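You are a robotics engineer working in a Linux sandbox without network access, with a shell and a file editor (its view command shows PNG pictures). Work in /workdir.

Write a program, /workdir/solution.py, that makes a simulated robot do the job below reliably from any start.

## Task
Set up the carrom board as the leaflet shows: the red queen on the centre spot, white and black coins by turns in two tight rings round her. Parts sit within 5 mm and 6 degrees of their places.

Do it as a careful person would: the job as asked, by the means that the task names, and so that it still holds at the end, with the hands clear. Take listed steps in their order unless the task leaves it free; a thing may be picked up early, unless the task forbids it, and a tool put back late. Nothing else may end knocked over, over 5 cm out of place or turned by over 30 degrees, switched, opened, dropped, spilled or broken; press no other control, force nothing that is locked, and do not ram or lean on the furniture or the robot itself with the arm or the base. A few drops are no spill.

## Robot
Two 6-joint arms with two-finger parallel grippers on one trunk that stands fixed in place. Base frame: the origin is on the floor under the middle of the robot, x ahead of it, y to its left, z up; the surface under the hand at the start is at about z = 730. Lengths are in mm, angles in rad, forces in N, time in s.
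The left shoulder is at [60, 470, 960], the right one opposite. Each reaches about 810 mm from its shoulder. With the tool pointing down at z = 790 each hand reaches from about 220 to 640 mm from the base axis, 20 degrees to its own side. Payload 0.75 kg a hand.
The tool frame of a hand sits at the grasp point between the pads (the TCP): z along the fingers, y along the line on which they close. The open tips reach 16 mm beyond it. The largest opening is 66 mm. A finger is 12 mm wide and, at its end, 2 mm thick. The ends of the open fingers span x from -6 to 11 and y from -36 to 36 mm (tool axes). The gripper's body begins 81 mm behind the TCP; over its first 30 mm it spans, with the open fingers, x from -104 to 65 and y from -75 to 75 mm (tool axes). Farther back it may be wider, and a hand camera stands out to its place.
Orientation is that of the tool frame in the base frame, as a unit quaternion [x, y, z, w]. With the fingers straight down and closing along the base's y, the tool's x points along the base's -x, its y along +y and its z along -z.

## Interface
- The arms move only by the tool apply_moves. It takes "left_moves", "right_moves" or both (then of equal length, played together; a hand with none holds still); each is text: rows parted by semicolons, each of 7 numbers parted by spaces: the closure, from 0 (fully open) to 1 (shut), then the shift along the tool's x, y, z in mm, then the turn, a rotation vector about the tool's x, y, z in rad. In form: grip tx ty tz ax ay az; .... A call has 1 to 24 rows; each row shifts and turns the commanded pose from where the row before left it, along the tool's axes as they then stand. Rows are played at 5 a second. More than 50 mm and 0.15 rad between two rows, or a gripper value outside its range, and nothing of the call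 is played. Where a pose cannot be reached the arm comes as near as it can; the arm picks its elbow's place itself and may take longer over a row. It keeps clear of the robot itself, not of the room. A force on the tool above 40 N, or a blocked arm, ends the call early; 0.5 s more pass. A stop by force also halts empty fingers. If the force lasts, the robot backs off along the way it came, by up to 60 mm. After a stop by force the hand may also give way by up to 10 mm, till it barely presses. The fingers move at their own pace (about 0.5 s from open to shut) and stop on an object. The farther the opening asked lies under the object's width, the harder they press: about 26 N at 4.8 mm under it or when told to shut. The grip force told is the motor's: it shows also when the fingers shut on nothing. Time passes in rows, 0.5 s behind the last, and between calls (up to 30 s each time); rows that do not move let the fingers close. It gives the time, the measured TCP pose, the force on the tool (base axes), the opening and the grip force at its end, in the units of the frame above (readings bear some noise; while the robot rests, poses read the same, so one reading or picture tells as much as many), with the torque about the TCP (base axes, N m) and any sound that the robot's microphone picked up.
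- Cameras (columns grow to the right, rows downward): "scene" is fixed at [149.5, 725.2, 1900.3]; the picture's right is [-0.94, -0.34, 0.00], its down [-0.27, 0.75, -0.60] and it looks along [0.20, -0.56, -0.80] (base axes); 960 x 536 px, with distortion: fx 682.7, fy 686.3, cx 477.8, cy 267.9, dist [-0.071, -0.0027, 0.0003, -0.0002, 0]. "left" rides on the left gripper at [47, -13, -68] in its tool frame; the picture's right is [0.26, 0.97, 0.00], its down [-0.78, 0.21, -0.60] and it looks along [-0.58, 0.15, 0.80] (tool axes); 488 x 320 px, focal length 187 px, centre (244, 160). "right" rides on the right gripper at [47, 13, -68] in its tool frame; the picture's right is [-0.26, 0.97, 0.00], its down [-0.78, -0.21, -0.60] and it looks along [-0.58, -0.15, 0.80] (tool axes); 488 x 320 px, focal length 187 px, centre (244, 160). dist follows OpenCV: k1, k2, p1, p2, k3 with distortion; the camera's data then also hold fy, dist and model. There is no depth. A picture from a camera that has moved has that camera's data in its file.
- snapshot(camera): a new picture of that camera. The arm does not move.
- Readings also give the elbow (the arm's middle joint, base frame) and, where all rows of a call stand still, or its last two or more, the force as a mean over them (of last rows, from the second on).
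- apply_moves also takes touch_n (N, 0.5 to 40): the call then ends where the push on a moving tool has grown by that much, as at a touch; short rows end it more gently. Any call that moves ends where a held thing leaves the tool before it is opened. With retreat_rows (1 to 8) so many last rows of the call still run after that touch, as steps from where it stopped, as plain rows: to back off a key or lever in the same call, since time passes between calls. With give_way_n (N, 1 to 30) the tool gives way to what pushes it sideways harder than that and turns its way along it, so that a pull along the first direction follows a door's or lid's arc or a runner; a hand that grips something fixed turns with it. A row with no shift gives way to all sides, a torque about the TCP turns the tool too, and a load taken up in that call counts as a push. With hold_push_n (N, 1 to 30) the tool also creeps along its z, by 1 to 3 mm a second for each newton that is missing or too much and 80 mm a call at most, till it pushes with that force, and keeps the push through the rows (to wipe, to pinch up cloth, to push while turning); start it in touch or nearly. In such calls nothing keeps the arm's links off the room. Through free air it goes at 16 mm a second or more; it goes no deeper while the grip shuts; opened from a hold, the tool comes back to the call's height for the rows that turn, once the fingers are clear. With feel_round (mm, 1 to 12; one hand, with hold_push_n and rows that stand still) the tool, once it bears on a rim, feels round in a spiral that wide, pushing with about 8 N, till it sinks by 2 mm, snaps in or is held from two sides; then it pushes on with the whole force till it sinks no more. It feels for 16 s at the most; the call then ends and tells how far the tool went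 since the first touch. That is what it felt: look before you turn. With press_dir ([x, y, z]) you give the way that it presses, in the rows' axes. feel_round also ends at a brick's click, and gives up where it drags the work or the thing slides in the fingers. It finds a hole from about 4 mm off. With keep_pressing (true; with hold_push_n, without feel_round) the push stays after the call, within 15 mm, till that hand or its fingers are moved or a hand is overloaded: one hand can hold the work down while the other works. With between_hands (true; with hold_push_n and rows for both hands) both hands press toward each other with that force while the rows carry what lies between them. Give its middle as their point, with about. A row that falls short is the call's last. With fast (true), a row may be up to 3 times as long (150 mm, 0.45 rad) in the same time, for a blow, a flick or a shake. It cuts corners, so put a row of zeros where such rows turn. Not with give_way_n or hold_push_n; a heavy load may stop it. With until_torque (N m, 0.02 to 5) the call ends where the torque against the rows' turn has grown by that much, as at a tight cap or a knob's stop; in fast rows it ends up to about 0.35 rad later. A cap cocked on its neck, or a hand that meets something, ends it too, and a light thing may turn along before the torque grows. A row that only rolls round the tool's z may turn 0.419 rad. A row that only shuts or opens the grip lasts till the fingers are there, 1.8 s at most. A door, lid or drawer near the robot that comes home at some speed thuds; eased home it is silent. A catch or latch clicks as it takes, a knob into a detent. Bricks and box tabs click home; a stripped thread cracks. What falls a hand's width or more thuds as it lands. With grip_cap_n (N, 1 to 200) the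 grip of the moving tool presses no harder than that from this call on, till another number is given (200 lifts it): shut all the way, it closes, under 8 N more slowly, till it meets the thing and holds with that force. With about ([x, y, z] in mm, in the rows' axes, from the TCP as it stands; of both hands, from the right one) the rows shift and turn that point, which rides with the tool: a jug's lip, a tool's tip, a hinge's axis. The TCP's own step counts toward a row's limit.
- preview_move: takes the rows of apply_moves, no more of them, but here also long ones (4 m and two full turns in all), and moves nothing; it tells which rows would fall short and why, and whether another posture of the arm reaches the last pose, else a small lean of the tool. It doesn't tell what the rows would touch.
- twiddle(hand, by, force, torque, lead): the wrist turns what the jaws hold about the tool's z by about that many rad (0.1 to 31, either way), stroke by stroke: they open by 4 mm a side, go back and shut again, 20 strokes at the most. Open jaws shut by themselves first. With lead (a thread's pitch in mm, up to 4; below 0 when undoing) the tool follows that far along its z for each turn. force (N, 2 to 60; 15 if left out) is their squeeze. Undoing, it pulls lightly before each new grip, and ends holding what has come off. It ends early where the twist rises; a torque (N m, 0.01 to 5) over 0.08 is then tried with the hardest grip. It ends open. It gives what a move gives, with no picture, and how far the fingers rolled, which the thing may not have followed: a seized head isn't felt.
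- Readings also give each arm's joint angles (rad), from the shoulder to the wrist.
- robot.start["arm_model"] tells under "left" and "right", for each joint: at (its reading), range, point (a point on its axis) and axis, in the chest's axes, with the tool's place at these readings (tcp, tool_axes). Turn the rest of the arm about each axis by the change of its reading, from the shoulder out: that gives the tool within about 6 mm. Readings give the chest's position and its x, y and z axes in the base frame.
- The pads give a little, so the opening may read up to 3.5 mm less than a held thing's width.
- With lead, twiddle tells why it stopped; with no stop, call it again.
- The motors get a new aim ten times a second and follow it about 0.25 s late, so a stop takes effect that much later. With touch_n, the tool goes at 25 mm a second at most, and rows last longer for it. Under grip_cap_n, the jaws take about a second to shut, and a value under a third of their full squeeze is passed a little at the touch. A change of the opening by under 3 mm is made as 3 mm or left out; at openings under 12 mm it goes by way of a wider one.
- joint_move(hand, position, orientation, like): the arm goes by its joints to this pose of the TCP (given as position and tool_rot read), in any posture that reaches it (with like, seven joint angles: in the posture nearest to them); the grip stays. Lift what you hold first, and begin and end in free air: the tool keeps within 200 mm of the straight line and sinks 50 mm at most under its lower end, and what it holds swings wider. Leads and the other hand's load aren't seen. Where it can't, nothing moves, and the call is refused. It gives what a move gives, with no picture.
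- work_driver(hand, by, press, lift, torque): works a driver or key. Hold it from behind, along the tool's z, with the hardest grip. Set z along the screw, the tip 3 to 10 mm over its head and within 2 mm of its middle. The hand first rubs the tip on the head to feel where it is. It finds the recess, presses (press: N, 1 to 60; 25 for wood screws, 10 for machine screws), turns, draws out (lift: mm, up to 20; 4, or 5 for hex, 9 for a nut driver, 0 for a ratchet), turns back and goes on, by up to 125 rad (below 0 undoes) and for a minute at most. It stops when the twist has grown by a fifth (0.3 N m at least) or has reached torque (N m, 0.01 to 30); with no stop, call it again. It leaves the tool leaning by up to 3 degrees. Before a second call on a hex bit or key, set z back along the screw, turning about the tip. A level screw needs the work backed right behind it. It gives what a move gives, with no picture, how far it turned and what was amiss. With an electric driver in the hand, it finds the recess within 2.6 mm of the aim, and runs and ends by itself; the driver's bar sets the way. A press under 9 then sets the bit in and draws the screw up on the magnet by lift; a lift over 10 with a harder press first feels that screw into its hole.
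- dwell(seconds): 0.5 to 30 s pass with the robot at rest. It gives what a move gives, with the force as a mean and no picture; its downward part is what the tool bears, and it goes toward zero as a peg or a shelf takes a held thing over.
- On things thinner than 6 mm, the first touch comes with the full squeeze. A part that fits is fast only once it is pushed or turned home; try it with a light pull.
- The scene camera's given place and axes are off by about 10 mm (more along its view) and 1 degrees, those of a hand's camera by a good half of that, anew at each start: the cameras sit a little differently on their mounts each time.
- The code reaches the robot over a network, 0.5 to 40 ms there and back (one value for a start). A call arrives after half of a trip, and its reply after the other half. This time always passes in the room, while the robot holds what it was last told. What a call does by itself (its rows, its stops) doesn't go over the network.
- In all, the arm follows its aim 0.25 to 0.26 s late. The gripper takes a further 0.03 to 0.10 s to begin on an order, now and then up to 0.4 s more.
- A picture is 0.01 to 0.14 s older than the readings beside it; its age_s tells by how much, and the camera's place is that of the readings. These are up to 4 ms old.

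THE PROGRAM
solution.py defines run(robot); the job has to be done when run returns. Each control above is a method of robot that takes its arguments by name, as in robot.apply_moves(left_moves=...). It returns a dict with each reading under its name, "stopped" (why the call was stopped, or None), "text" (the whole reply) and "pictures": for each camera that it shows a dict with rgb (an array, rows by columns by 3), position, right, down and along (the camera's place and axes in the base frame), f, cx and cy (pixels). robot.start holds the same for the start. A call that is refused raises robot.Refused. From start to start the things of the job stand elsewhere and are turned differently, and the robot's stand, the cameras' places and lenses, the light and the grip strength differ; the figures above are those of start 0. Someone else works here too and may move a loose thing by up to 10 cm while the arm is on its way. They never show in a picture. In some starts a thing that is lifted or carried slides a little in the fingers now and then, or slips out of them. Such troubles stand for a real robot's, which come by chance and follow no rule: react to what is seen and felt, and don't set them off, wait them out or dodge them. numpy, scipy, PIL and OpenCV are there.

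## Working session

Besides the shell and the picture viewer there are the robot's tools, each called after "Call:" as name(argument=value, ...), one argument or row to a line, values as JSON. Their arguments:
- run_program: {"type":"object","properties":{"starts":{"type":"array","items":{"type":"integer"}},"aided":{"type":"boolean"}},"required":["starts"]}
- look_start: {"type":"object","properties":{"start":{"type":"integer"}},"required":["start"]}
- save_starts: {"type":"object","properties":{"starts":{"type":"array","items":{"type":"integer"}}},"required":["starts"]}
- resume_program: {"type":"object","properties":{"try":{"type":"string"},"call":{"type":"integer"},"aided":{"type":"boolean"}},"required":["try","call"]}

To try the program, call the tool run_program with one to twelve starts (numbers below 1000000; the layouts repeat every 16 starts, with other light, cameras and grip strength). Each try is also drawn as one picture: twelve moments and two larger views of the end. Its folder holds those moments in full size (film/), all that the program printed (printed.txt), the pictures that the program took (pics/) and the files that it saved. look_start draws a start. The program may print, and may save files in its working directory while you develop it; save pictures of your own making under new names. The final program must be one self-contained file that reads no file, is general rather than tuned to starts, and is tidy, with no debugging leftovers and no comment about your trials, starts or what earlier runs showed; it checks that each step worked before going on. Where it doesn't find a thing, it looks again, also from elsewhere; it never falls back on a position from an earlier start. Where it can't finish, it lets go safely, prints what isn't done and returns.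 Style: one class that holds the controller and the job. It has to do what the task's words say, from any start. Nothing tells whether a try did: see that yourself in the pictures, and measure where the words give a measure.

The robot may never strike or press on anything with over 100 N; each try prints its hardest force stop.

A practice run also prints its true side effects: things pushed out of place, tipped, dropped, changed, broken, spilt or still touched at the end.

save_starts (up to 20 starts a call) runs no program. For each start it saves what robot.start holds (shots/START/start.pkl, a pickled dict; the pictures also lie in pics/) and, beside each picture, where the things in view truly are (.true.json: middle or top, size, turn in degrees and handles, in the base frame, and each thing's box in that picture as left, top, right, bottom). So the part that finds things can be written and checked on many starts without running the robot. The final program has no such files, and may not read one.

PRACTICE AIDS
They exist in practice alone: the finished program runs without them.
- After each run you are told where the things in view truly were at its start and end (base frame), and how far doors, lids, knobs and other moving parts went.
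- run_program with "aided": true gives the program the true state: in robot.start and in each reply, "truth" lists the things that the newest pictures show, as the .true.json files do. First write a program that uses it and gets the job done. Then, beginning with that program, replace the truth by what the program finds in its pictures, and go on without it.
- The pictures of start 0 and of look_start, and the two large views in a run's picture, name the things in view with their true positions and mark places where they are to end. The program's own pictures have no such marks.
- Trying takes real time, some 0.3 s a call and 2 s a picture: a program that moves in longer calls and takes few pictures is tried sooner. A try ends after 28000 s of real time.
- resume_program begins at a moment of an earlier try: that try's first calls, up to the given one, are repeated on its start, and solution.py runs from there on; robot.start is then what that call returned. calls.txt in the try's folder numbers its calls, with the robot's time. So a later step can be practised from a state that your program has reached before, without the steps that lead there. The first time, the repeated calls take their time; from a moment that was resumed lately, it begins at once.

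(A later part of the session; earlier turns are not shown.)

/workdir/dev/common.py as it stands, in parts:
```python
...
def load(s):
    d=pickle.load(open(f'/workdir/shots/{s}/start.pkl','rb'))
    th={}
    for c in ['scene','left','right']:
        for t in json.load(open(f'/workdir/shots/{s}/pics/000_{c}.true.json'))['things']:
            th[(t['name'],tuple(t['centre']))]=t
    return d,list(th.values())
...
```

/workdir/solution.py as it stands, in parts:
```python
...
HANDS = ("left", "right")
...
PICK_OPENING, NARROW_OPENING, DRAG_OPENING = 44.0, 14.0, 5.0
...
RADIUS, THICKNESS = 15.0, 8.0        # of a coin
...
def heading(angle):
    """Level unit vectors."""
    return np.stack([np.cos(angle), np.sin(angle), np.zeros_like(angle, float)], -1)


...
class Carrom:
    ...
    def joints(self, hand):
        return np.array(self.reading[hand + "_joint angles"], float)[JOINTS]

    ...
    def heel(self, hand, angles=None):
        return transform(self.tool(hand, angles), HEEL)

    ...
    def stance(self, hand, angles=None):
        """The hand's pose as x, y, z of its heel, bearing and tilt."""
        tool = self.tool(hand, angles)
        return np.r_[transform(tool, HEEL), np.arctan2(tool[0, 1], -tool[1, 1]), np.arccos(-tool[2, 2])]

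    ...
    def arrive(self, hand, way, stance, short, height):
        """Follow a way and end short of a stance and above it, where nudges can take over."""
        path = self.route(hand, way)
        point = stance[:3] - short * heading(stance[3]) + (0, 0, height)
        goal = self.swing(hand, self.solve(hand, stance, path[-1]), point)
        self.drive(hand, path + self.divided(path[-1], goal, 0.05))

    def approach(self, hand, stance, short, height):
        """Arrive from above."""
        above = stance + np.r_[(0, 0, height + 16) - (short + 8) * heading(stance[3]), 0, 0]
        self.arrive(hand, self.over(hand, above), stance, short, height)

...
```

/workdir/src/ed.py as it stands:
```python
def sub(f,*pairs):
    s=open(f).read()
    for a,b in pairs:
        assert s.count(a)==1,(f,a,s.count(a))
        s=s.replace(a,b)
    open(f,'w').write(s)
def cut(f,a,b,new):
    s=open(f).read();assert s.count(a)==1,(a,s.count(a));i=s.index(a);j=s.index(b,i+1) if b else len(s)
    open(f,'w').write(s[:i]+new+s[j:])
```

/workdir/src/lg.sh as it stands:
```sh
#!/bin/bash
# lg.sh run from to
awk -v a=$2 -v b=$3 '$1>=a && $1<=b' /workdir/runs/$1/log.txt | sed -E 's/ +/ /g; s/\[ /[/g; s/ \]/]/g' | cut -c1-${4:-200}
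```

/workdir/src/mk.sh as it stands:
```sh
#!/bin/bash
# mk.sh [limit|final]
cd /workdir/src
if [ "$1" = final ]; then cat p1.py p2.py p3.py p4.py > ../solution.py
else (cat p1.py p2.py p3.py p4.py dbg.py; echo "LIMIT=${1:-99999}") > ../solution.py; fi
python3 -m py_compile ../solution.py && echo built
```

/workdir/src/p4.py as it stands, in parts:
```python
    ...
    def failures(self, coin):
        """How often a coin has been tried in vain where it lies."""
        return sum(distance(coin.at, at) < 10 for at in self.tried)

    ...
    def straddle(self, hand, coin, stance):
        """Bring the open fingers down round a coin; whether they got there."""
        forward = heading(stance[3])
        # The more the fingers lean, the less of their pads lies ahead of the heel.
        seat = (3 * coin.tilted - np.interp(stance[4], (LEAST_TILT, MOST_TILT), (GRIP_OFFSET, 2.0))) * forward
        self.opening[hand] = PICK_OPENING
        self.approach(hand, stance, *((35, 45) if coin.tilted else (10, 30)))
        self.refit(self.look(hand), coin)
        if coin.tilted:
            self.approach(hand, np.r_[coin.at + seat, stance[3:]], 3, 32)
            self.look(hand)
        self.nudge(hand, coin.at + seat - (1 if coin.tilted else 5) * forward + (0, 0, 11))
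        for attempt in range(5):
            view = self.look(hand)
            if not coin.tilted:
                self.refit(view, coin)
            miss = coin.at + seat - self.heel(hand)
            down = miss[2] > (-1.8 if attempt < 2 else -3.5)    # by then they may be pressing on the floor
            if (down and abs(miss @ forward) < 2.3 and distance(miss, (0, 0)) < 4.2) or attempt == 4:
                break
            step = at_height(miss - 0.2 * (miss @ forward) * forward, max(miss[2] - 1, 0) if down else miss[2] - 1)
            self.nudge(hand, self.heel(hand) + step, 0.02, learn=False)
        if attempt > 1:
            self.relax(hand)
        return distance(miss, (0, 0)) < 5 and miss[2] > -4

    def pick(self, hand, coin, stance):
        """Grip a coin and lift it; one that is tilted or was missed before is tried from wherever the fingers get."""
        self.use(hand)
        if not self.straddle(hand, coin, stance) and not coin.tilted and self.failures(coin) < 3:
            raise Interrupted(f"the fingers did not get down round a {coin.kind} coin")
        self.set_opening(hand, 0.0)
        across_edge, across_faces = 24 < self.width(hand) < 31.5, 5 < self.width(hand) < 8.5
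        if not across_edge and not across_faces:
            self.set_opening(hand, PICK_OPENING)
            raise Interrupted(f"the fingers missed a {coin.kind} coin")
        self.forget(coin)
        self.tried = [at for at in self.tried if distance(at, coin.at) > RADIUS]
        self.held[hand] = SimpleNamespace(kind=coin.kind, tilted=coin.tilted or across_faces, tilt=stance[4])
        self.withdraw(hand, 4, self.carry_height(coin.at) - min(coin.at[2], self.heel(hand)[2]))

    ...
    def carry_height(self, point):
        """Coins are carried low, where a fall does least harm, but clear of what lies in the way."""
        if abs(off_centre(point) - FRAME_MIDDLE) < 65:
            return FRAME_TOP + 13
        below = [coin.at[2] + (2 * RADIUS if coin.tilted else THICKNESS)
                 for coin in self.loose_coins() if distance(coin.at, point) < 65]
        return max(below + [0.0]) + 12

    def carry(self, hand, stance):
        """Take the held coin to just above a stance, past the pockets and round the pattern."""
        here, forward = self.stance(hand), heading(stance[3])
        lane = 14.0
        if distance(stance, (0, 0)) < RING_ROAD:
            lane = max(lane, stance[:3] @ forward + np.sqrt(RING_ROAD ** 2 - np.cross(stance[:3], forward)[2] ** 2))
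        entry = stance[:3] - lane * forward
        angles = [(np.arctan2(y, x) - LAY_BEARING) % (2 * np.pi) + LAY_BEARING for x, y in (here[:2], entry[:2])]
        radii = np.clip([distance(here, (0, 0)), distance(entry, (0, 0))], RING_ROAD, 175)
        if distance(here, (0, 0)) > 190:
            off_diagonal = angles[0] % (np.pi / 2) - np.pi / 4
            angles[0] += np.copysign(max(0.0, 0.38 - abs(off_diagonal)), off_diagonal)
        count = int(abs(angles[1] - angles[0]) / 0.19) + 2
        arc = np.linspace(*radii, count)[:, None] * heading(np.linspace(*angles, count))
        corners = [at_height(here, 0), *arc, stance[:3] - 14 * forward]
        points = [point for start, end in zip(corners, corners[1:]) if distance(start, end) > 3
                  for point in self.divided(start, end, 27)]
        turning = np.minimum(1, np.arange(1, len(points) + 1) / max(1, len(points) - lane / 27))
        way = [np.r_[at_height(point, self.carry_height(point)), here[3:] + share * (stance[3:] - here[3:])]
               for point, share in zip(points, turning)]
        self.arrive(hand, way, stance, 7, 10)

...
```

```bash
cd /workdir/src && python3 pic.py 039_start249 z 871 873 875 877 879 881 923 926 942; grep -E "opening l 0.0" ../runs/039_start249/log.txt | awk '$1>1100 {printf "%s:%s ", $1,$5}'; ./lg.sh 039_start249 873 883 130
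```

```text
1102:9.4 1119:13.6 1136:13.6 1153:13.6 1170:13.6 1187:13.6 1204:13.6 1224:13.6 1241:13.6 1258:13.6 1275:13.6 1295:13.6 1312:13.6 1329:13.6 1346:13.6 1363:13.6 1380:13.6 1397:13.6 1414:13.6 1434:7.3 873 look 1 heel [-5.4 301.1 54.2] [-45.4 18.9] corr [-0.2 -0.1 0.1]
873 seen 
873 PICK left white [12.8 283.2 -8.] [-34.6 18.9] up t 1130.7 780
874 drive l 12 goal [-20.5 306.2 37.] err [0.1 1.5 -1.8] dq [22 92 -147 -80 191 252] lag [1 -10 -18 2 8 2]
875 look 1 heel [-20.4 307.6 35.4] [-34.5 10.] corr [0. -0.1 0.2]
875 coin [12.8 283.8 -8.] rel [40.9 -0.8 -43.4] sup 0.00
876 drive l 6 goal [8.3 286.9 24.] err [-1.7 -0.2 -1.7] dq [11 50 -37 4 -159 -1] lag [1 -10 -19 2 10 6]
877 look 0 heel [6.6 286.7 22.3] [-34.9 18.1] corr [0. 0. 0.]
878 drive l 2 goal [10. 285.8 3.] err [0.5 -1.3 0.7] dq [0 35 0 0 -50 0] lag [-1 -9 -8 -2 1 1]
879 look 0 heel [10.5 284.5 3.7] [-34.6 19.2] corr [0. 0. 0.]
880 drive l 2 goal [10.8 285.2 -9.] err [1.3 -0.5 1.8] dq [-1 22 0 0 -23 0] lag [-4 -7 -6 2 1 -2]
881 look 0 heel [12.1 284.7 -7.2] [-34.4 19.5] corr [0. 0. 0.]
882 opening l 0.0 13.6 21.7
883 opening l 44.0 43.8 0.2
883 RECOVER
```

View /workdir/tmp/a.png

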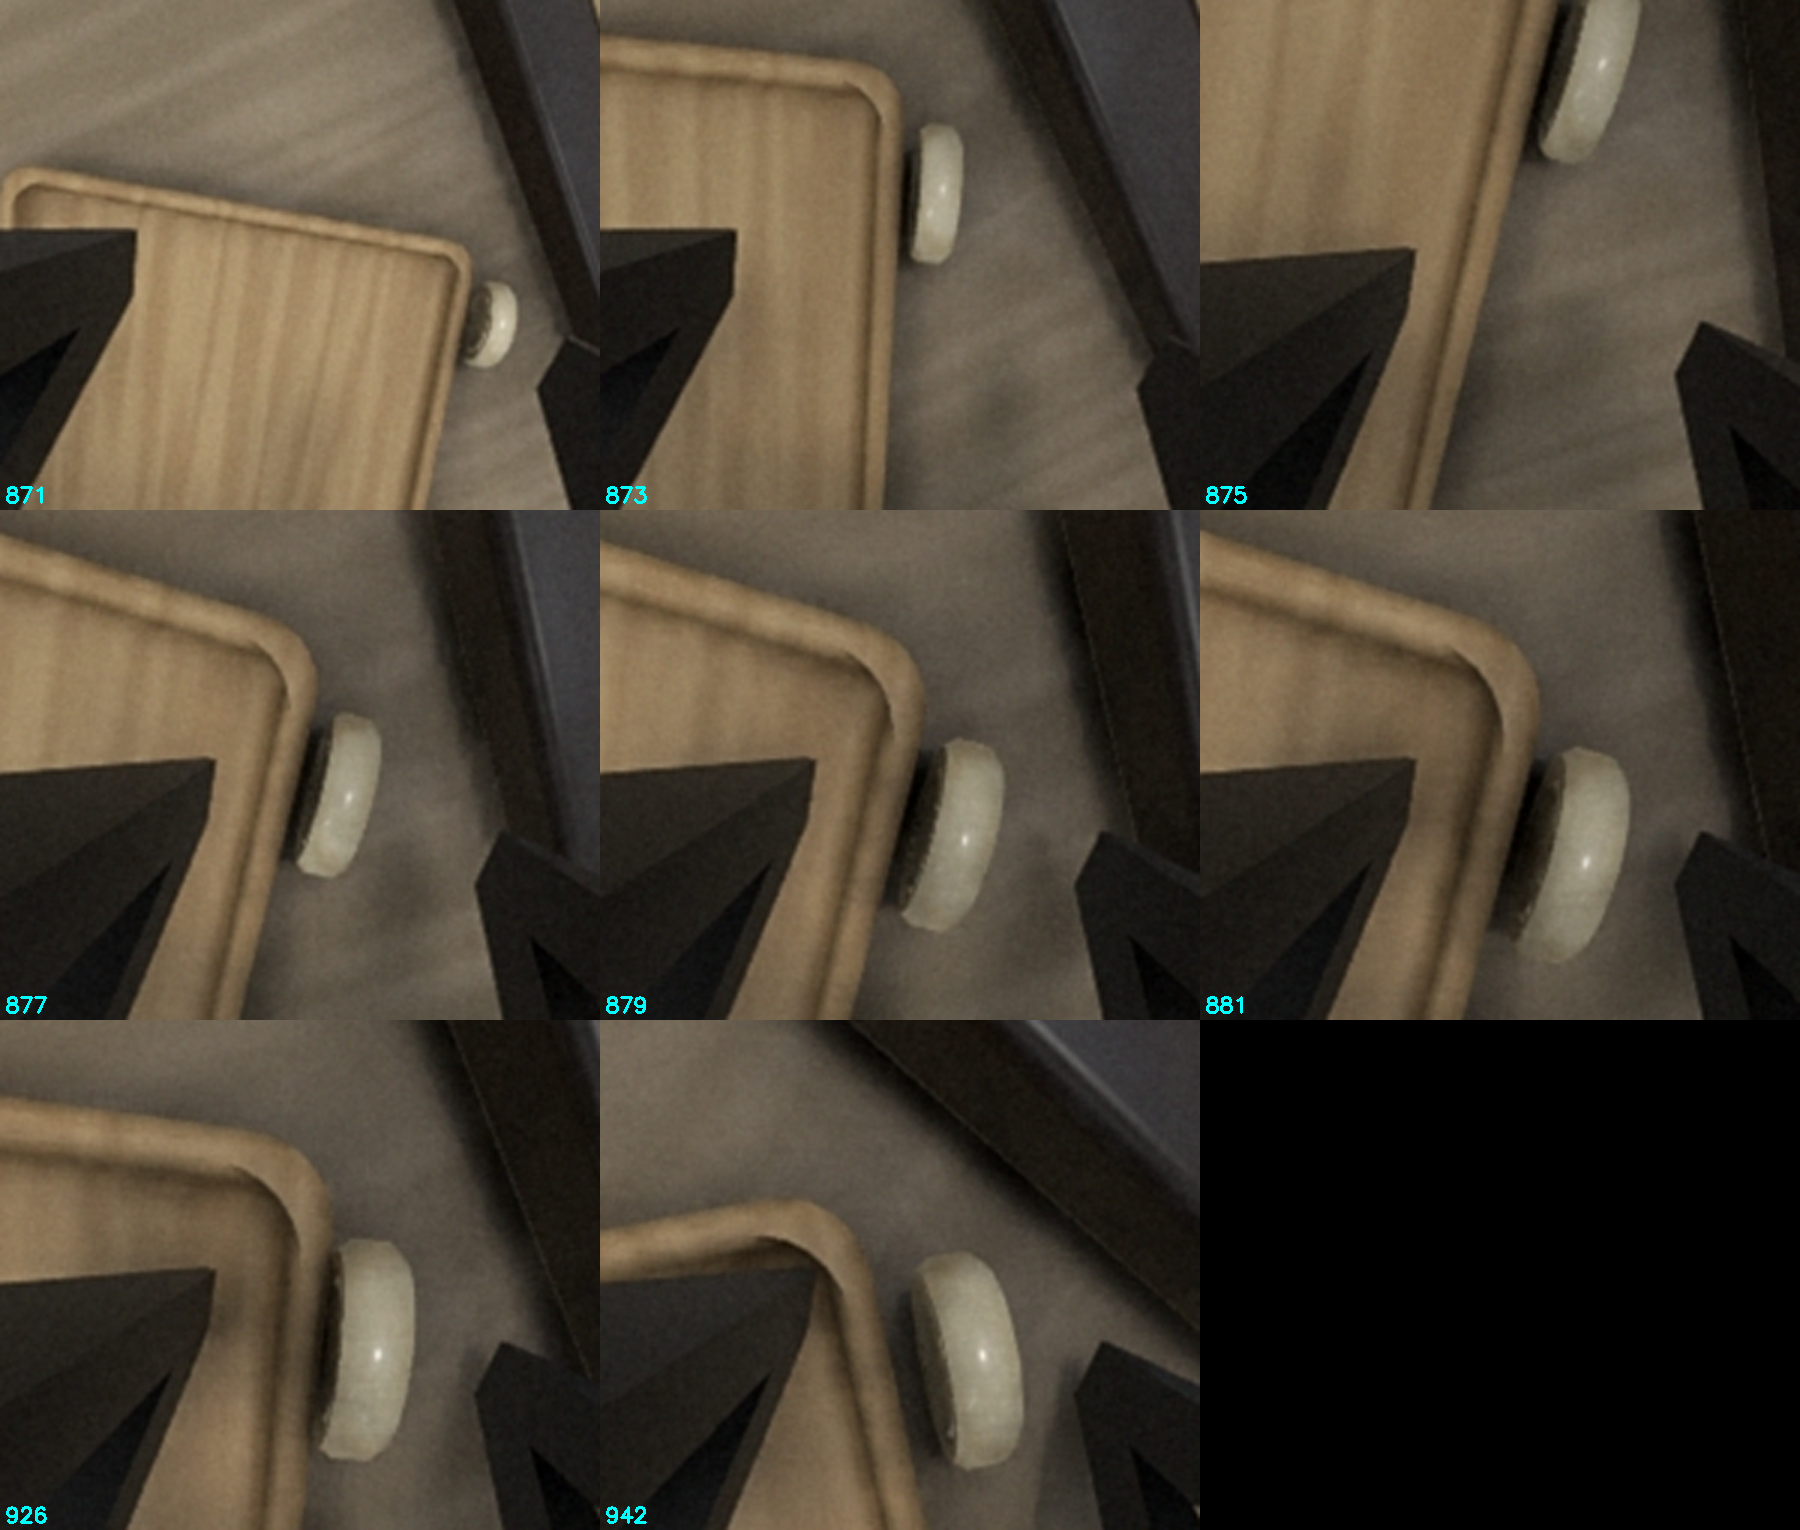

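```bash
cd /workdir/src && python3 - <<'E'
from ed import sub
sub('p4.py',("""        self.opening[hand] = PICK_OPENING
        self.approach(hand, stance, *((35""","""        if coin.tilted and self.failures(coin) % 2 == 0:
            seat[2] = THICKNESS    # every other try goes above a tray's rim, which the fingers may have pinched
        self.opening[hand] = PICK_OPENING
        self.approach(hand, stance, *((35"""),
("""        self.held[hand] = SimpleNamespace(kind=coin.kind, tilted=coin.tilted or across_faces, tilt=stance[4])
""","""        self.held[hand] = SimpleNamespace(kind=coin.kind, tilted=coin.tilted or across_faces, tilt=stance[4],
                                          hang=coin.tilted * max(0.0, self.heel(hand)[2] - coin.at[2]))
"""),
("""        here, forward = self.stance(hand), heading(stance[3])
        lane""","""        here, forward, hang = self.stance(hand), heading(stance[3]), self.held[hand].hang
        lane"""),
("self.carry_height(point)), here[3:]","self.carry_height(point) + hang), here[3:]"),
("self.arrive(hand, way, stance, 7, 10)","self.arrive(hand, way, stance, 7, 10 + hang)"))
E
cat > x_resume.py <<'E'

class Exp(Dbg):
    def __init__(s,r):
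        real=r.start;r.start=pickle.load(open('/workdir/shots/%d/start.pkl'%START,'rb'))
        super().__init__(r);s.reading=real;s.aim={h:s.joints(h) for h in HANDS}
Dbg=Exp
E
./mk.sh 600; cat x_resume.py >> ../solution.py; echo "START=249" >> ../solution.py; sed -n 868,875p ../runs/039_start249/calls.txt | cut -c1-100; awk 'length>120' p[1-4].py
```

```text
built
868 1126.4 s apply_moves
869 1126.5 s snapshot
870 1128.7 s apply_moves
871 1128.7 s snapshot
872 1130.7 s apply_moves
873 1130.8 s snapshot
874 1134.2 s apply_moves
875 1134.3 s snapshot
```

Call:
save_starts(
  starts=[249],
)

```text
shots/249: start.pkl, pics/000_scene.true.json, pics/000_right.true.json, pics/000_left.true.json
```

Call:
resume_program(
  try="039_start249",
  call=870,
)

```text
start 249: the program ran to its end; ended at 1320 s after 146 calls; force stops 0; side effects: none; picture: runs/041_start249/film.png
truly, at the start (base frame, mm): carrom board middle [638.0, -97.0, 744.0], turned -90.0 degrees; red queen middle [664.0, 314.0, 740.0], turned -12.0 degrees; white carrom coin middle [455.0, 295.0, 740.0], turned -12.0 degrees; white carrom coin middle [505.0, 288.0, 740.0], turned -12.0 degrees; white carrom coin middle [556.0, 276.0, 740.0], turned -12.0 degrees; white carrom coin middle [603.0, 268.0, 740.0], turned -12.0 degrees; white carrom coin middle [654.0, 253.0, 740.0], turned -12.0 degrees; white carrom coin middle [469.0, 355.0, 740.0], turned -12.0 degrees; white carrom coin middle [519.0, 344.0, 740.0], turned -12.0 degrees; white carrom coin middle [566.0, 332.0, 740.0], turned -12.0 degrees; white carrom coin middle [617.0, 324.0, 740.0], turned -12.0 degrees; black carrom coin middle [452.0, -516.0, 740.0], turned 8.0 degrees; black carrom coin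 middle [506.0, -506.0, 740.0], turned 8.0 degrees; black carrom coin middle [555.0, -498.0, 740.0], turned 8.0 degrees; black carrom coin middle [603.0, -489.0, 740.0], turned 8.0 degrees; black carrom coin middle [652.0, -484.0, 740.0], turned 8.0 degrees
truly, at the end (base frame, mm): carrom board middle [640.0, -95.0, 744.0], turned -90.0 degrees; red queen middle [641.0, -95.0, 748.0], turned -73.0 degrees; white carrom coin middle [673.0, -149.0, 748.0], turned -55.0 degrees; white carrom coin middle [626.0, -122.0, 748.0], turned -60.0 degrees; white carrom coin middle [671.0, -96.0, 748.0], turned 5.0 degrees; white carrom coin middle [671.0, -41.0, 748.0], turned -85.0 degrees; white carrom coin middle [609.0, -150.0, 748.0], turned -54.0 degrees; white carrom coin middle [577.0, -96.0, 748.0], turned -67.0 degrees; white carrom coin middle [626.0, -69.0, 748.0], turned -57.0 degrees; white carrom coin middle [610.0, -42.0, 748.0], turned -67.0 degrees; white carrom coin middle [701.0, -95.0, 748.0], turned -96.0 degrees; black carrom coin middle [610.0, -94.0, 748.0], turned 34.0 degrees; black carrom coin middle [688.0, -123.0, 748.0], turned 23.0 degrees; black carrom coin middle [640.0, -149.0, 748.0], turned 43.0 degrees; black carrom coin middle [688.0, -67.0, 748.0], turned 15.0 degrees; black carrom coin middle [596.0, -121.0, 748.0], turned 47.0 degrees
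Beginning anew: the fingers missed a white coin.
The board is set up; no coin is more than 2.6 mm off.
calls 146 real 107 err w1.3 b2.6 b0.7 b1.9 w0.4 w0.5 w0.9 w1.6 r0.8 b2.5 b1.6 b2.1 b0.9 w1.8 w1.3 w2.1 b2.6 b0.4 w1.0 | search52 recover94 2
```

```bash
cd /workdir/src && ./mk.sh 2500 && cat x_drop2.py >> ../solution.py
```

```text
built
```

Call:
run_program(
  starts=[251,252,253,254,255,256,262,264],
)

```text
start 251: the program ran to its end; ended at 1265 s after 984 calls; force stops 0; side effects: none; picture: runs/042_start251/film.png
truly, at the start (base frame, mm): carrom board middle [538.0, -147.0, 744.0], turned -90.0 degrees; red queen middle [532.0, 255.0, 740.0], turned -8.0 degrees; white carrom coin middle [324.0, 219.0, 740.0], turned -8.0 degrees; white carrom coin middle [374.0, 217.0, 740.0], turned -8.0 degrees; white carrom coin middle [427.0, 208.0, 740.0], turned -8.0 degrees; white carrom coin middle [474.0, 204.0, 740.0], turned -8.0 degrees; white carrom coin middle [527.0, 194.0, 740.0], turned -8.0 degrees; white carrom coin middle [333.0, 280.0, 740.0], turned -8.0 degrees; white carrom coin middle [385.0, 273.0, 740.0], turned -8.0 degrees; white carrom coin middle [432.0, 266.0, 740.0], turned -8.0 degrees; white carrom coin middle [484.0, 262.0, 740.0], turned -8.0 degrees; black carrom coin middle [339.0, -553.0, 740.0], turned 1.0 degrees; black carrom coin middle [394.0, -550.0, 740.0], turned 1.0 degrees; black carrom coin middle [444.0, -549.0, 740.0], turned 1.0 degrees; black carrom coin middle [492.0, -546.0, 740.0], turned 1.0 degrees; black carrom coin middle [541.0, -547.0, 740.0], turned 1.0 degrees
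truly, at the end (base frame, mm): carrom board middle [539.0, -146.0, 744.0], turned -90.0 degrees; red queen middle [539.0, -147.0, 748.0], turned 27.0 degrees; white carrom coin middle [510.0, -92.0, 748.0], turned -34.0 degrees; white carrom coin middle [570.0, -92.0, 748.0], turned -17.0 degrees; white carrom coin middle [509.0, -200.0, 748.0], turned -7.0 degrees; white carrom coin middle [571.0, -200.0, 748.0], turned -7.0 degrees; white carrom coin middle [523.0, -120.0, 748.0], turned -165.0 degrees; white carrom coin middle [523.0, -173.0, 748.0], turned -13.0 degrees; white carrom coin middle [569.0, -147.0, 748.0], turned 10.0 degrees; white carrom coin middle [479.0, -147.0, 748.0], turned -33.0 degrees; white carrom coin middle [602.0, -146.0, 748.0], turned -42.0 degrees; black carrom coin middle [554.0, -173.0, 748.0], turned 62.0 degrees; black carrom coin middle [509.0, -146.0, 748.0], turned -40.0 degrees; black carrom coin middle [493.0, -119.0, 748.0], turned 31.0 degrees; black carrom coin middle [493.0, -173.0, 748.0], turned 64.0 degrees; black carrom coin middle [554.0, -119.0, 748.0], turned 39.0 degrees
dropped at call 226
Beginning anew: the fingers missed a black coin.
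Beginning anew: the fingers did not get down round a black coin.
Beginning anew: the fingers did not get down round a black coin.
Beginning anew: the fingers did not get down round a black coin.
Beginning anew: the fingers did not get down round a black coin.
Beginning anew: the fingers missed a white coin.
The board is set up; no coin is more than 2.4 mm off.
calls 984 real 653 err w1.2 b1.7 b1.4 b0.5 w1.2 w2.4 w0.7 w0.6 r0.1 b0.4 b0.5 b0.7 b0.4 w0.5 w1.2 w0.7 b0.2 b1.3 w1.0 | search52 search54 search226 search242 recover651 recover669 recover688 recover707 recover725 recover844 10

start 252: the program ran to its end; ended at 1481 s after 1152 calls; force stops 3, the hardest at 40 N; side effects: none; picture: runs/042_start252/film.png
truly, at the start (base frame, mm): carrom board middle [539.0, -99.0, 744.0], turned -92.0 degrees; red queen middle [556.0, 311.0, 740.0], turned -4.0 degrees; white carrom coin middle [351.0, 262.0, 740.0], turned -4.0 degrees; white carrom coin middle [401.0, 263.0, 740.0], turned -4.0 degrees; white carrom coin middle [454.0, 258.0, 740.0], turned -4.0 degrees; white carrom coin middle [501.0, 257.0, 740.0], turned -4.0 degrees; white carrom coin middle [555.0, 250.0, 740.0], turned -4.0 degrees; white carrom coin middle [356.0, 323.0, 740.0], turned -4.0 degrees; white carrom coin middle [408.0, 320.0, 740.0], turned -4.0 degrees; white carrom coin middle [456.0, 315.0, 740.0], turned -4.0 degrees; white carrom coin middle [507.0, 315.0, 740.0], turned -4.0 degrees; black carrom coin middle [353.0, -524.0, 740.0], turned 4.0 degrees; black carrom coin middle [407.0, -518.0, 740.0], turned 4.0 degrees; black carrom coin middle [457.0, -514.0, 740.0], turned 4.0 degrees; black carrom coin middle [505.0, -508.0, 740.0], turned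 4.0 degrees; black carrom coin middle [554.0, -507.0, 740.0], turned 4.0 degrees
truly, at the end (base frame, mm): carrom board middle [540.0, -98.0, 744.0], turned -92.0 degrees; red queen middle [540.0, -98.0, 748.0], turned 8.0 degrees; white carrom coin middle [525.0, -70.0, 748.0], turned -26.0 degrees; white carrom coin middle [569.0, -154.0, 748.0], turned -16.0 degrees; white carrom coin middle [479.0, -96.0, 748.0], turned -10.0 degrees; white carrom coin middle [513.0, -43.0, 748.0], turned -40.0 degrees; white carrom coin middle [525.0, -123.0, 748.0], turned -113.0 degrees; white carrom coin middle [507.0, -150.0, 748.0], turned -41.0 degrees; white carrom coin middle [602.0, -100.0, 748.0], turned -32.0 degrees; white carrom coin middle [571.0, -99.0, 748.0], turned -40.0 degrees; white carrom coin middle [574.0, -46.0, 748.0], turned -45.0 degrees; black carrom coin middle [555.0, -126.0, 748.0], turned 15.0 degrees; black carrom coin middle [493.0, -124.0, 748.0], turned -116.0 degrees; black carrom coin middle [587.0, -126.0, 748.0], turned 21.0 degrees; black carrom coin middle [557.0, -72.0, 748.0], turned 24.0 degrees; black carrom coin middle [537.0, -152.0, 748.0], turned -12.0 degrees
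a white coin is no longer where it was seen
dropped at call 220
Beginning anew: a white coin is no longer where it was seen.
Beginning anew: a black coin is no longer where it was seen.
Beginning anew: a black coin is no longer where it was seen.
Beginning anew: the right arm: stopped in row 24 (right hand): the force on the tool passed its limit at 40 N (the readings are from after the stop); the commanded pose is now the measured one.
Beginning anew: the fingers did not get down round a black coin.
Beginning anew: the right arm: stopped in row 4 (right hand): the force on the tool passed its limit at 40 N (the readings are from after the stop); the commanded pose is now the measured one.
Beginning anew: the fingers missed a black coin.
Beginning anew: the fingers did not get down round a black coin.
Beginning anew: the right arm: stopped in row 4 (right hand): the force on the tool passed its limit at 40 N (the readings are from after the stop); the commanded pose is now the measured one.
Beginning anew: the fingers did not get down round a black coin.
Beginning anew: the fingers did not get down round a black coin.
The board is set up; no coin is more than 1.9 mm off.
calls 1152 real 775 err w0.8 b1.1 b0.2 b0.2 w0.7 w1.0 w0.2 w1.3 r1.0 b1.9 b1.4 b1.3 b1.1 w1.0 w0.7 w0.9 b0.8 b0.8 w0.2 | search52 search58 search220 search238 search295 recover758 recover896 search901 recover923 recover951 recover973 recover980 recover1003 recover1022 18

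start 253: the program ran to its end; ended at 1392 s after 1105 calls; force stops 7, the hardest at 40 N; side effects: none; picture: runs/042_start253/film.png
truly, at the start (base frame, mm): carrom board middle [538.0, -97.0, 744.0], turned -90.0 degrees; red queen middle [541.0, 298.0, 740.0], turned -9.0 degrees; white carrom coin middle [333.0, 267.0, 740.0], turned -9.0 degrees; white carrom coin middle [383.0, 263.0, 740.0], turned -9.0 degrees; white carrom coin middle [435.0, 254.0, 740.0], turned -9.0 degrees; white carrom coin middle [482.0, 249.0, 740.0], turned -9.0 degrees; white carrom coin middle [535.0, 238.0, 740.0], turned -9.0 degrees; white carrom coin middle [343.0, 327.0, 740.0], turned -9.0 degrees; white carrom coin middle [395.0, 320.0, 740.0], turned -9.0 degrees; white carrom coin middle [442.0, 311.0, 740.0], turned -9.0 degrees; white carrom coin middle [493.0, 306.0, 740.0], turned -9.0 degrees; black carrom coin middle [357.0, -496.0, 740.0], turned 5.0 degrees; black carrom coin middle [411.0, -489.0, 740.0], turned 5.0 degrees; black carrom coin middle [461.0, -485.0, 740.0], turned 5.0 degrees; black carrom coin middle [508.0, -478.0, 740.0], turned 5.0 degrees; black carrom coin middle [558.0, -476.0, 740.0], turned 5.0 degrees
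truly, at the end (base frame, mm): carrom board middle [539.0, -96.0, 744.0], turned -90.0 degrees; red queen middle [539.0, -96.0, 748.0], turned 51.0 degrees; white carrom coin middle [571.0, -148.0, 748.0], turned -37.0 degrees; white carrom coin middle [477.0, -96.0, 748.0], turned -22.0 degrees; white carrom coin middle [508.0, -43.0, 748.0], turned -41.0 degrees; white carrom coin middle [571.0, -96.0, 748.0], turned 38.0 degrees; white carrom coin middle [525.0, -68.0, 748.0], turned -21.0 degrees; white carrom coin middle [524.0, -122.0, 748.0], turned -35.0 degrees; white carrom coin middle [601.0, -95.0, 748.0], turned -39.0 degrees; white carrom coin middle [571.0, -41.0, 748.0], turned -42.0 degrees; black carrom coin middle [539.0, -42.0, 748.0], turned 8.0 degrees; black carrom coin middle [493.0, -122.0, 748.0], turned -40.0 degrees; black carrom coin middle [586.0, -123.0, 748.0], turned 21.0 degrees; black carrom coin middle [556.0, -68.0, 748.0], turned 23.0 degrees; black carrom coin middle [351.0, -525.0, 740.0], turned -99.0 degrees; black carrom coin middle [555.0, -121.0, 748.0], turned -20.0 degrees
dropped at call 223
Beginning anew: the fingers did not get down round a white coin.
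Beginning anew: the fingers did not get down round a black coin.
Beginning anew: the right arm: stopped in row 5 (right hand): the force on the tool passed its limit at 40 N (the readings are from after the stop); the commanded pose is now the measured one.
Beginning anew: the fingers did not get down round a red coin.
Beginning anew: the right arm: stopped in row 3 (right hand): the force on the tool passed its limit at 40 N (the readings are from after the stop); the commanded pose is now the measured one.
Beginning anew: the right arm: stopped in row 4 (right hand): the force on the tool passed its limit at 40 N (the readings are from after the stop); the commanded pose is now the measured one.
Beginning anew: the right arm: stopped in row 4 (right hand): the force on the tool passed its limit at 40 N (the readings are from after the stop); the commanded pose is now the measured one.
Beginning anew: the right arm: stopped in row 3 (right hand): the force on the tool passed its limit at 40 N (the readings are from after the stop); the commanded pose is now the measured one.
Beginning anew: the right arm: stopped in row 3 (right hand): the force on the tool passed its limit at 40 N (the readings are from after the stop); the commanded pose is now the measured one.
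Beginning anew: the right arm: stopped in row 5 (right hand): the force on the tool passed its limit at 40 N (the readings are from after the stop); the commanded pose is now the measured one.
Giving up: the arms keep running into something.
Not done: the black coin at [ -0. -53.] mm from the centre spot.
Not done: the white coin at [-31. -53.] mm from the centre spot.
calls 1105 real 741 err w1.3 b0.8 b0.3 b2.2 w0.8 w0.8 w1.0 w1.6 r0.3 b0.4 b0.4 b0.8 b1.3 w0.6 w0.8 w0.6 b0.4 - - | search52 search54 search223 search274 recover342 search348 recover428 recover463 recover677 drag776 search816 recover1002 recover1015 search1022 17

start 254: the program ran to its end; ended at 1350 s after 1064 calls; force stops 1, the hardest at 40 N; side effects: none; picture: runs/042_start254/film.png
truly, at the start (base frame, mm): carrom board middle [538.0, -97.0, 744.0], turned -90.0 degrees; red queen middle [535.0, 307.0, 740.0], turned -7.0 degrees; white carrom coin middle [328.0, 270.0, 740.0], turned -7.0 degrees; white carrom coin middle [378.0, 268.0, 740.0], turned -7.0 degrees; white carrom coin middle [430.0, 260.0, 740.0], turned -7.0 degrees; white carrom coin middle [478.0, 256.0, 740.0], turned -7.0 degrees; white carrom coin middle [530.0, 247.0, 740.0], turned -7.0 degrees; white carrom coin middle [336.0, 331.0, 740.0], turned -7.0 degrees; white carrom coin middle [388.0, 324.0, 740.0], turned -7.0 degrees; white carrom coin middle [436.0, 317.0, 740.0], turned -7.0 degrees; white carrom coin middle [487.0, 314.0, 740.0], turned -7.0 degrees; black carrom coin middle [323.0, -498.0, 740.0], turned -1.0 degrees; black carrom coin middle [377.0, -496.0, 740.0], turned -1.0 degrees; black carrom coin middle [427.0, -497.0, 740.0], turned -1.0 degrees; black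 carrom coin middle [475.0, -495.0, 740.0], turned -1.0 degrees; black carrom coin middle [525.0, -498.0, 740.0], turned -1.0 degrees
truly, at the end (base frame, mm): carrom board middle [540.0, -95.0, 744.0], turned -90.0 degrees; red queen middle [540.0, -95.0, 748.0], turned -40.0 degrees; white carrom coin middle [478.0, -95.0, 748.0], turned -21.0 degrees; white carrom coin middle [399.0, 114.0, 755.0], turned -6.0 degrees; white carrom coin middle [571.0, -42.0, 748.0], turned -9.0 degrees; white carrom coin middle [525.0, -68.0, 748.0], turned -39.0 degrees; white carrom coin middle [525.0, -121.0, 748.0], turned -37.0 degrees; white carrom coin middle [570.0, -149.0, 748.0], turned -21.0 degrees; white carrom coin middle [570.0, -95.0, 748.0], turned -24.0 degrees; white carrom coin middle [507.0, -41.0, 748.0], turned -41.0 degrees; white carrom coin middle [601.0, -95.0, 748.0], turned -49.0 degrees; black carrom coin middle [494.0, -121.0, 748.0], turned -38.0 degrees; black carrom coin middle [585.0, -121.0, 748.0], turned 9.0 degrees; black carrom coin middle [554.0, -68.0, 748.0], turned 21.0 degrees; black carrom coin middle [555.0, -121.0, 748.0], turned -29.0 degrees; black carrom coin middle [540.0, -41.0, 748.0], turned 23.0 degrees
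a red coin is no longer where it was seen
dropped at call 215
Beginning anew: the fingers did not get down round a black coin.
Beginning anew: the right arm: stopped in row 3 (right hand): the force on the tool passed its limit at 40 N (the readings are from after the stop); the commanded pose is now the measured one.
Beginning anew: the fingers did not get down round a black coin.
Giving up: a white coin was not found.
Not done: the white coin at [-31. -53.] mm from the centre spot.
calls 1064 real 710 err w0.6 b1.3 b0.6 b0.5 w1.0 w1.6 w1.0 w0.7 r1.0 b1.1 b0.8 b1.4 b1.0 w1.6 w0.2 w0.4 b1.0 b1.9 - | search52 search54 search215 search268 recover401 recover416 recover437 drag719 search924 search990 search1014 11

start 255: the program ran to its end; ended at 1359 s after 1075 calls; force stops 0; side effects: none; picture: runs/042_start255/film.png
truly, at the start (base frame, mm): carrom board middle [540.0, -90.0, 744.0], turned -91.0 degrees; red queen middle [537.0, 311.0, 740.0], turned -2.0 degrees; white carrom coin middle [335.0, 254.0, 740.0], turned -2.0 degrees; white carrom coin middle [385.0, 256.0, 740.0], turned -2.0 degrees; white carrom coin middle [438.0, 254.0, 740.0], turned -2.0 degrees; white carrom coin middle [485.0, 255.0, 740.0], turned -2.0 degrees; white carrom coin middle [538.0, 250.0, 740.0], turned -2.0 degrees; white carrom coin middle [337.0, 315.0, 740.0], turned -2.0 degrees; white carrom coin middle [389.0, 314.0, 740.0], turned -2.0 degrees; white carrom coin middle [437.0, 311.0, 740.0], turned -2.0 degrees; white carrom coin middle [488.0, 312.0, 740.0], turned -2.0 degrees; black carrom coin middle [339.0, -485.0, 740.0], turned -1.0 degrees; black carrom coin middle [393.0, -484.0, 740.0], turned -1.0 degrees; black carrom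 coin middle [443.0, -484.0, 740.0], turned -1.0 degrees; black carrom coin middle [491.0, -482.0, 740.0], turned -1.0 degrees; black carrom coin middle [540.0, -484.0, 740.0], turned -1.0 degrees
truly, at the end (base frame, mm): carrom board middle [541.0, -88.0, 744.0], turned -91.0 degrees; red queen middle [541.0, -88.0, 748.0], turned 9.0 degrees; white carrom coin middle [510.0, -33.0, 748.0], turned -39.0 degrees; white carrom coin middle [574.0, -35.0, 748.0], turned -23.0 degrees; white carrom coin middle [509.0, -141.0, 748.0], turned -7.0 degrees; white carrom coin middle [526.0, -114.0, 748.0], turned -32.0 degrees; white carrom coin middle [572.0, -89.0, 748.0], turned -97.0 degrees; white carrom coin middle [480.0, -87.0, 748.0], turned -9.0 degrees; white carrom coin middle [526.0, -61.0, 748.0], turned -25.0 degrees; white carrom coin middle [570.0, -141.0, 748.0], turned -25.0 degrees; white carrom coin middle [602.0, -90.0, 748.0], turned -41.0 degrees; black carrom coin middle [586.0, -116.0, 748.0], turned 2.0 degrees; black carrom coin middle [495.0, -113.0, 748.0], turned -54.0 degrees; black carrom coin middle [543.0, -34.0, 748.0], turned 8.0 degrees; black carrom coin middle [540.0, -141.0, 748.0], turned 7.0 degrees; black carrom coin middle [588.0, -63.0, 748.0], turned 23.0 degrees
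dropped at call 226
Beginning anew: a black coin is no longer where it was seen.
Beginning anew: the fingers missed a black coin.
Beginning anew: the fingers missed a black coin.
The board is set up; no coin is more than 1.8 mm off.
calls 1075 real 732 err w0.7 b1.0 b0.1 b1.4 w0.7 w1.8 w0.3 w0.5 r0.6 b0.3 b0.5 b1.0 b0.4 w0.6 w0.6 w1.4 b0.3 b0.4 w0.4 | search52 search54 search226 search277 recover636 search641 drag643 drag691 search922 recover935 search966 recover995 12

start 256: the program ran to its end; ended at 2199 s after 1762 calls; force stops 3, the hardest at 40 N; side effects: none; picture: runs/042_start256/film.png
truly, at the start (base frame, mm): carrom board middle [539.0, -110.0, 744.0], turned -90.0 degrees; red queen middle [526.0, 281.0, 740.0], turned -3.0 degrees; white carrom coin middle [322.0, 228.0, 740.0], turned -3.0 degrees; white carrom coin middle [372.0, 230.0, 740.0], turned -3.0 degrees; white carrom coin middle [425.0, 226.0, 740.0], turned -3.0 degrees; white carrom coin middle [472.0, 226.0, 740.0], turned -3.0 degrees; white carrom coin middle [526.0, 220.0, 740.0], turned -3.0 degrees; white carrom coin middle [326.0, 289.0, 740.0], turned -3.0 degrees; white carrom coin middle [378.0, 287.0, 740.0], turned -3.0 degrees; white carrom coin middle [426.0, 283.0, 740.0], turned -3.0 degrees; white carrom coin middle [477.0, 283.0, 740.0], turned -3.0 degrees; black carrom coin middle [331.0, -532.0, 740.0], turned 6.0 degrees; black carrom coin middle [384.0, -524.0, 740.0], turned 6.0 degrees; black carrom coin middle [434.0, -518.0, 740.0], turned 6.0 degrees; black carrom coin middle [482.0, -511.0, 740.0], turned 6.0 degrees; black carrom coin middle [531.0, -507.0, 740.0], turned 6.0 degrees
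truly, at the end (base frame, mm): carrom board middle [540.0, -109.0, 744.0], turned -90.0 degrees; red queen middle [542.0, -109.0, 748.0], turned 27.0 degrees; white carrom coin middle [602.0, -110.0, 748.0], turned -21.0 degrees; white carrom coin middle [510.0, -164.0, 748.0], turned 107.0 degrees; white carrom coin middle [525.0, -136.0, 748.0], turned -13.0 degrees; white carrom coin middle [525.0, -82.0, 748.0], turned -39.0 degrees; white carrom coin middle [571.0, -162.0, 748.0], turned -82.0 degrees; white carrom coin middle [479.0, -110.0, 748.0], turned -60.0 degrees; white carrom coin middle [572.0, -108.0, 748.0], turned -15.0 degrees; white carrom coin middle [510.0, -56.0, 748.0], turned -41.0 degrees; white carrom coin middle [571.0, -56.0, 748.0], turned -42.0 degrees; black carrom coin middle [556.0, -135.0, 748.0], turned 15.0 degrees; black carrom coin middle [556.0, -82.0, 748.0], turned -53.0 degrees; black carrom coin middle [540.0, -55.0, 748.0], turned 23.0 degrees; black carrom coin middle [586.0, -135.0, 748.0], turned 24.0 degrees; black carrom coin middle [510.0, -109.0, 748.0], turned 172.0 degrees
at 40 N (the readings are from after the stop); the commanded pose is now the measured one.
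Beginning anew: the fingers missed a white coin.
Beginning anew: the left arm: stopped in row 3 (left hand): the force on the tool passed its limit at 40 N (the readings are from after the stop); the commanded pose is now the measured one.
Beginning anew: the fingers missed a white coin.
Beginning anew: the fingers did not get down round a white coin.
Beginning anew: the fingers did not get down round a white coin.
Beginning anew: the fingers did not get down round a white coin.
Beginning anew: the fingers missed a white coin.
Beginning anew: the fingers missed a white coin.
Beginning anew: the fingers did not get down round a white coin.
Beginning anew: the fingers missed a white coin.
Beginning anew: the fingers missed a white coin.
Beginning anew: the fingers missed a white coin.
Beginning anew: the fingers did not get down round a white coin.
Beginning anew: the fingers did not get down round a white coin.
Beginning anew: the fingers missed a white coin.
Beginning anew: the fingers did not get down round a white coin.
Beginning anew: the fingers did not get down round a white coin.
Beginning anew: the fingers missed a white coin.
Beginning anew: the fingers did not get down round a white coin.
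Beginning anew: the fingers missed a white coin.
Beginning anew: the fingers did not get down round a white coin.
Beginning anew: the fingers did not get down round a white coin.
Beginning anew: the fingers did not get down round a white coin.
Beginning anew: the fingers did not get down round a white coin.
Beginning anew: the fingers did not get down round a white coin.
Beginning anew: the fingers did not get down round a white coin.
Beginning anew: the fingers did not get down round a white coin.
Beginning anew: the fingers did not get down round a white coin.
Beginning anew: the fingers did not get down round a white coin.
Beginning anew: the fingers missed a white coin.
Beginning anew: the fingers did not get down round a white coin.
Beginning anew: the fingers missed a white coin.
Beginning anew: the fingers did not get down round a white coin.
The board is set up; no coin is more than 1.6 mm off.
calls 1762 real 1230 err w0.2 b1.0 b1.0 b0.3 w0.7 w0.2 w1.6 w0.6 r1.5 b0.9 b0.4 b0.5 b0.4 w0.6 w0.2 w0.7 b1.0 b0.2 w0.8 | search52 search54 search217 search270 recover341 search347 recover825 recover890 recover953 recover970 recover987 recover1003 recover1018 recover1037 48

start 262: the program ran to its end; ended at 1409 s after 1155 calls; force stops 2, the hardest at 40 N; side effects: none; picture: runs/042_start262/film.png
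truly, at the start (base frame, mm): carrom board middle [590.0, -82.0, 744.0], turned -90.0 degrees; red queen middle [609.0, 306.0, 740.0], turned 0.0 degrees; white carrom coin middle [408.0, 244.0, 740.0], turned 0.0 degrees; white carrom coin middle [458.0, 248.0, 740.0], turned 0.0 degrees; white carrom coin middle [511.0, 246.0, 740.0], turned 0.0 degrees; white carrom coin middle [558.0, 249.0, 740.0], turned 0.0 degrees; white carrom coin middle [612.0, 246.0, 740.0], turned 0.0 degrees; white carrom coin middle [409.0, 305.0, 740.0], turned 0.0 degrees; white carrom coin middle [461.0, 305.0, 740.0], turned 0.0 degrees; white carrom coin middle [509.0, 304.0, 740.0], turned 0.0 degrees; white carrom coin middle [561.0, 307.0, 740.0], turned 0.0 degrees; black carrom coin middle [399.0, -514.0, 740.0], turned 8.0 degrees; black carrom coin middle [453.0, -504.0, 740.0], turned 8.0 degrees; black carrom coin middle [502.0, -496.0, 740.0], turned 8.0 degrees; black carrom coin middle [549.0, -487.0, 740.0], turned 8.0 degrees; black carrom coin middle [598.0, -482.0, 740.0], turned 8.0 degrees
truly, at the end (base frame, mm): carrom board middle [594.0, -84.0, 744.0], turned -90.0 degrees; red queen middle [595.0, -82.0, 748.0], turned 7.0 degrees; white carrom coin middle [579.0, -56.0, 748.0], turned 26.0 degrees; white carrom coin middle [657.0, -84.0, 748.0], turned -26.0 degrees; white carrom coin middle [625.0, -30.0, 748.0], turned 3.0 degrees; white carrom coin middle [628.0, -138.0, 748.0], turned -24.0 degrees; white carrom coin middle [627.0, -82.0, 748.0], turned -166.0 degrees; white carrom coin middle [564.0, -138.0, 748.0], turned -8.0 degrees; white carrom coin middle [534.0, -83.0, 748.0], turned -13.0 degrees; white carrom coin middle [579.0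, -110.0, 748.0], turned -31.0 degrees; white carrom coin middle [564.0, -30.0, 748.0], turned 2.0 degrees; black carrom coin middle [642.0, -110.0, 748.0], turned 23.0 degrees; black carrom coin middle [548.0, -111.0, 748.0], turned -22.0 degrees; black carrom coin middle [610.0, -56.0, 748.0], turned 30.0 degrees; black carrom coin middle [594.0, -30.0, 748.0], turned 36.0 degrees; black carrom coin middle [642.0, -56.0, 748.0], turned 30.0 degrees
the left arm: stopped in row 13 (left hand): the held thing left the tool; the commanded pose is now the measured one
a black coin is no longer where it was seen
dropped at call 210
Beginning anew: a white coin is no longer where it was seen.
Beginning anew: a red coin is no longer where it was seen.
Beginning anew: the fingers missed a red coin.
Beginning anew: a red coin is no longer where it was seen.
Beginning anew: the left arm: stopped in row 4 (left hand): the force on the tool passed its limit at 40 N (the readings are from after the stop); the commanded pose is now the measured one.
Beginning anew: the left arm: stopped in row 3 (left hand): the force on the tool passed its limit at 40 N (the readings are from after the stop); the commanded pose is now the measured one.
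Beginning anew: a red coin is no longer where it was seen.
Beginning anew: a white coin is no longer where it was seen.
The board is set up; no coin is more than 2.7 mm off.
calls 1155 real 779 err w1.1 b1.9 b0.3 b1.6 w1.3 w0.8 w2.7 w1.2 r2.5 b1.4 b0.5 b1.3 b0.5 w0.9 w1.3 w1.8 b0.9 b0.1 w0.3 | search52 search54 search210 search261 recover418 drag453 recover603 search608 recover623 recover636 recover648 recover664 recover675 drag772 19

start 264: the program ran to its end; ended at 1428 s after 1136 calls; force stops 0; side effects: none; picture: runs/042_start264/film.png
truly, at the start (base frame, mm): carrom board middle [588.0, -147.0, 744.0], turned -90.0 degrees; red queen middle [594.0, 253.0, 740.0], turned -6.0 degrees; white carrom coin middle [388.0, 210.0, 740.0], turned -6.0 degrees; white carrom coin middle [438.0, 209.0, 740.0], turned -6.0 degrees; white carrom coin middle [491.0, 203.0, 740.0], turned -6.0 degrees; white carrom coin middle [538.0, 201.0, 740.0], turned -6.0 degrees; white carrom coin middle [591.0, 192.0, 740.0], turned -6.0 degrees; white carrom coin middle [395.0, 271.0, 740.0], turned -6.0 degrees; white carrom coin middle [446.0, 266.0, 740.0], turned -6.0 degrees; white carrom coin middle [494.0, 260.0, 740.0], turned -6.0 degrees; white carrom coin middle [546.0, 258.0, 740.0], turned -6.0 degrees; black carrom coin middle [373.0, -541.0, 740.0], turned 2.0 degrees; black carrom coin middle [428.0, -537.0, 740.0], turned 2.0 degrees; black carrom coin middle [478.0, -535.0, 740.0], turned 2.0 degrees; black carrom coin middle [526.0, -531.0, 740.0], turned 2.0 degrees; black carrom coin middle [575.0, -531.0, 740.0], turned 2.0 degrees
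truly, at the end (base frame, mm): carrom board middle [590.0, -146.0, 744.0], turned -90.0 degrees; red queen middle [590.0, -145.0, 748.0], turned 40.0 degrees; white carrom coin middle [559.0, -92.0, 748.0], turned -17.0 degrees; white carrom coin middle [621.0, -199.0, 748.0], turned -14.0 degrees; white carrom coin middle [621.0, -92.0, 748.0], turned -24.0 degrees; white carrom coin middle [575.0, -171.0, 748.0], turned -28.0 degrees; white carrom coin middle [450.0, 295.0, 740.0], turned 41.0 degrees; white carrom coin middle [528.0, -146.0, 748.0], turned -14.0 degrees; white carrom coin middle [575.0, -119.0, 748.0], turned -10.0 degrees; white carrom coin middle [621.0, -146.0, 748.0], turned -38.0 degrees; white carrom coin middle [651.0, -145.0, 748.0], turned -40.0 degrees; black carrom coin middle [544.0, -117.0, 748.0], turned 18.0 degrees; black carrom coin middle [606.0, -119.0, 748.0], turned 22.0 degrees; black carrom coin middle [559.0, -144.0, 748.0], turned 32.0 degrees; black carrom coin middle [418.0, -406.0, 745.0], turned -171.0 degrees; black carrom coin middle [636.0, -118.0, 748.0], turned 36.0 degrees
dropped at call 214
Beginning anew: a black coin is no longer where it was seen.
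Beginning anew: a black coin is no longer where it was seen.
Beginning anew: a black coin is no longer where it was seen.
Beginning anew: a black coin is no longer where it was seen.
Beginning anew: a black coin is no longer where it was seen.
Beginning anew: the fingers did not get down round a white coin.
Beginning anew: a red coin is no longer where it was seen.
Giving up: a black coin was not found.
Not done: the black coin at [ -0. -53.] mm from the centre spot.
Not done: the white coin at [-31. -53.] mm from the centre spot.
calls 1136 real 769 err w0.5 b1.1 b0.3 b1.1 w1.2 w0.5 w0.8 w0.9 r1.4 b1.0 b1.8 b1.9 b0.9 w1.9 w0.8 w1.0 b0.9 - - | search52 search54 search214 search269 recover370 search375 recover397 search402 recover424 search429 recover451 search456 recover478 search483 18
```

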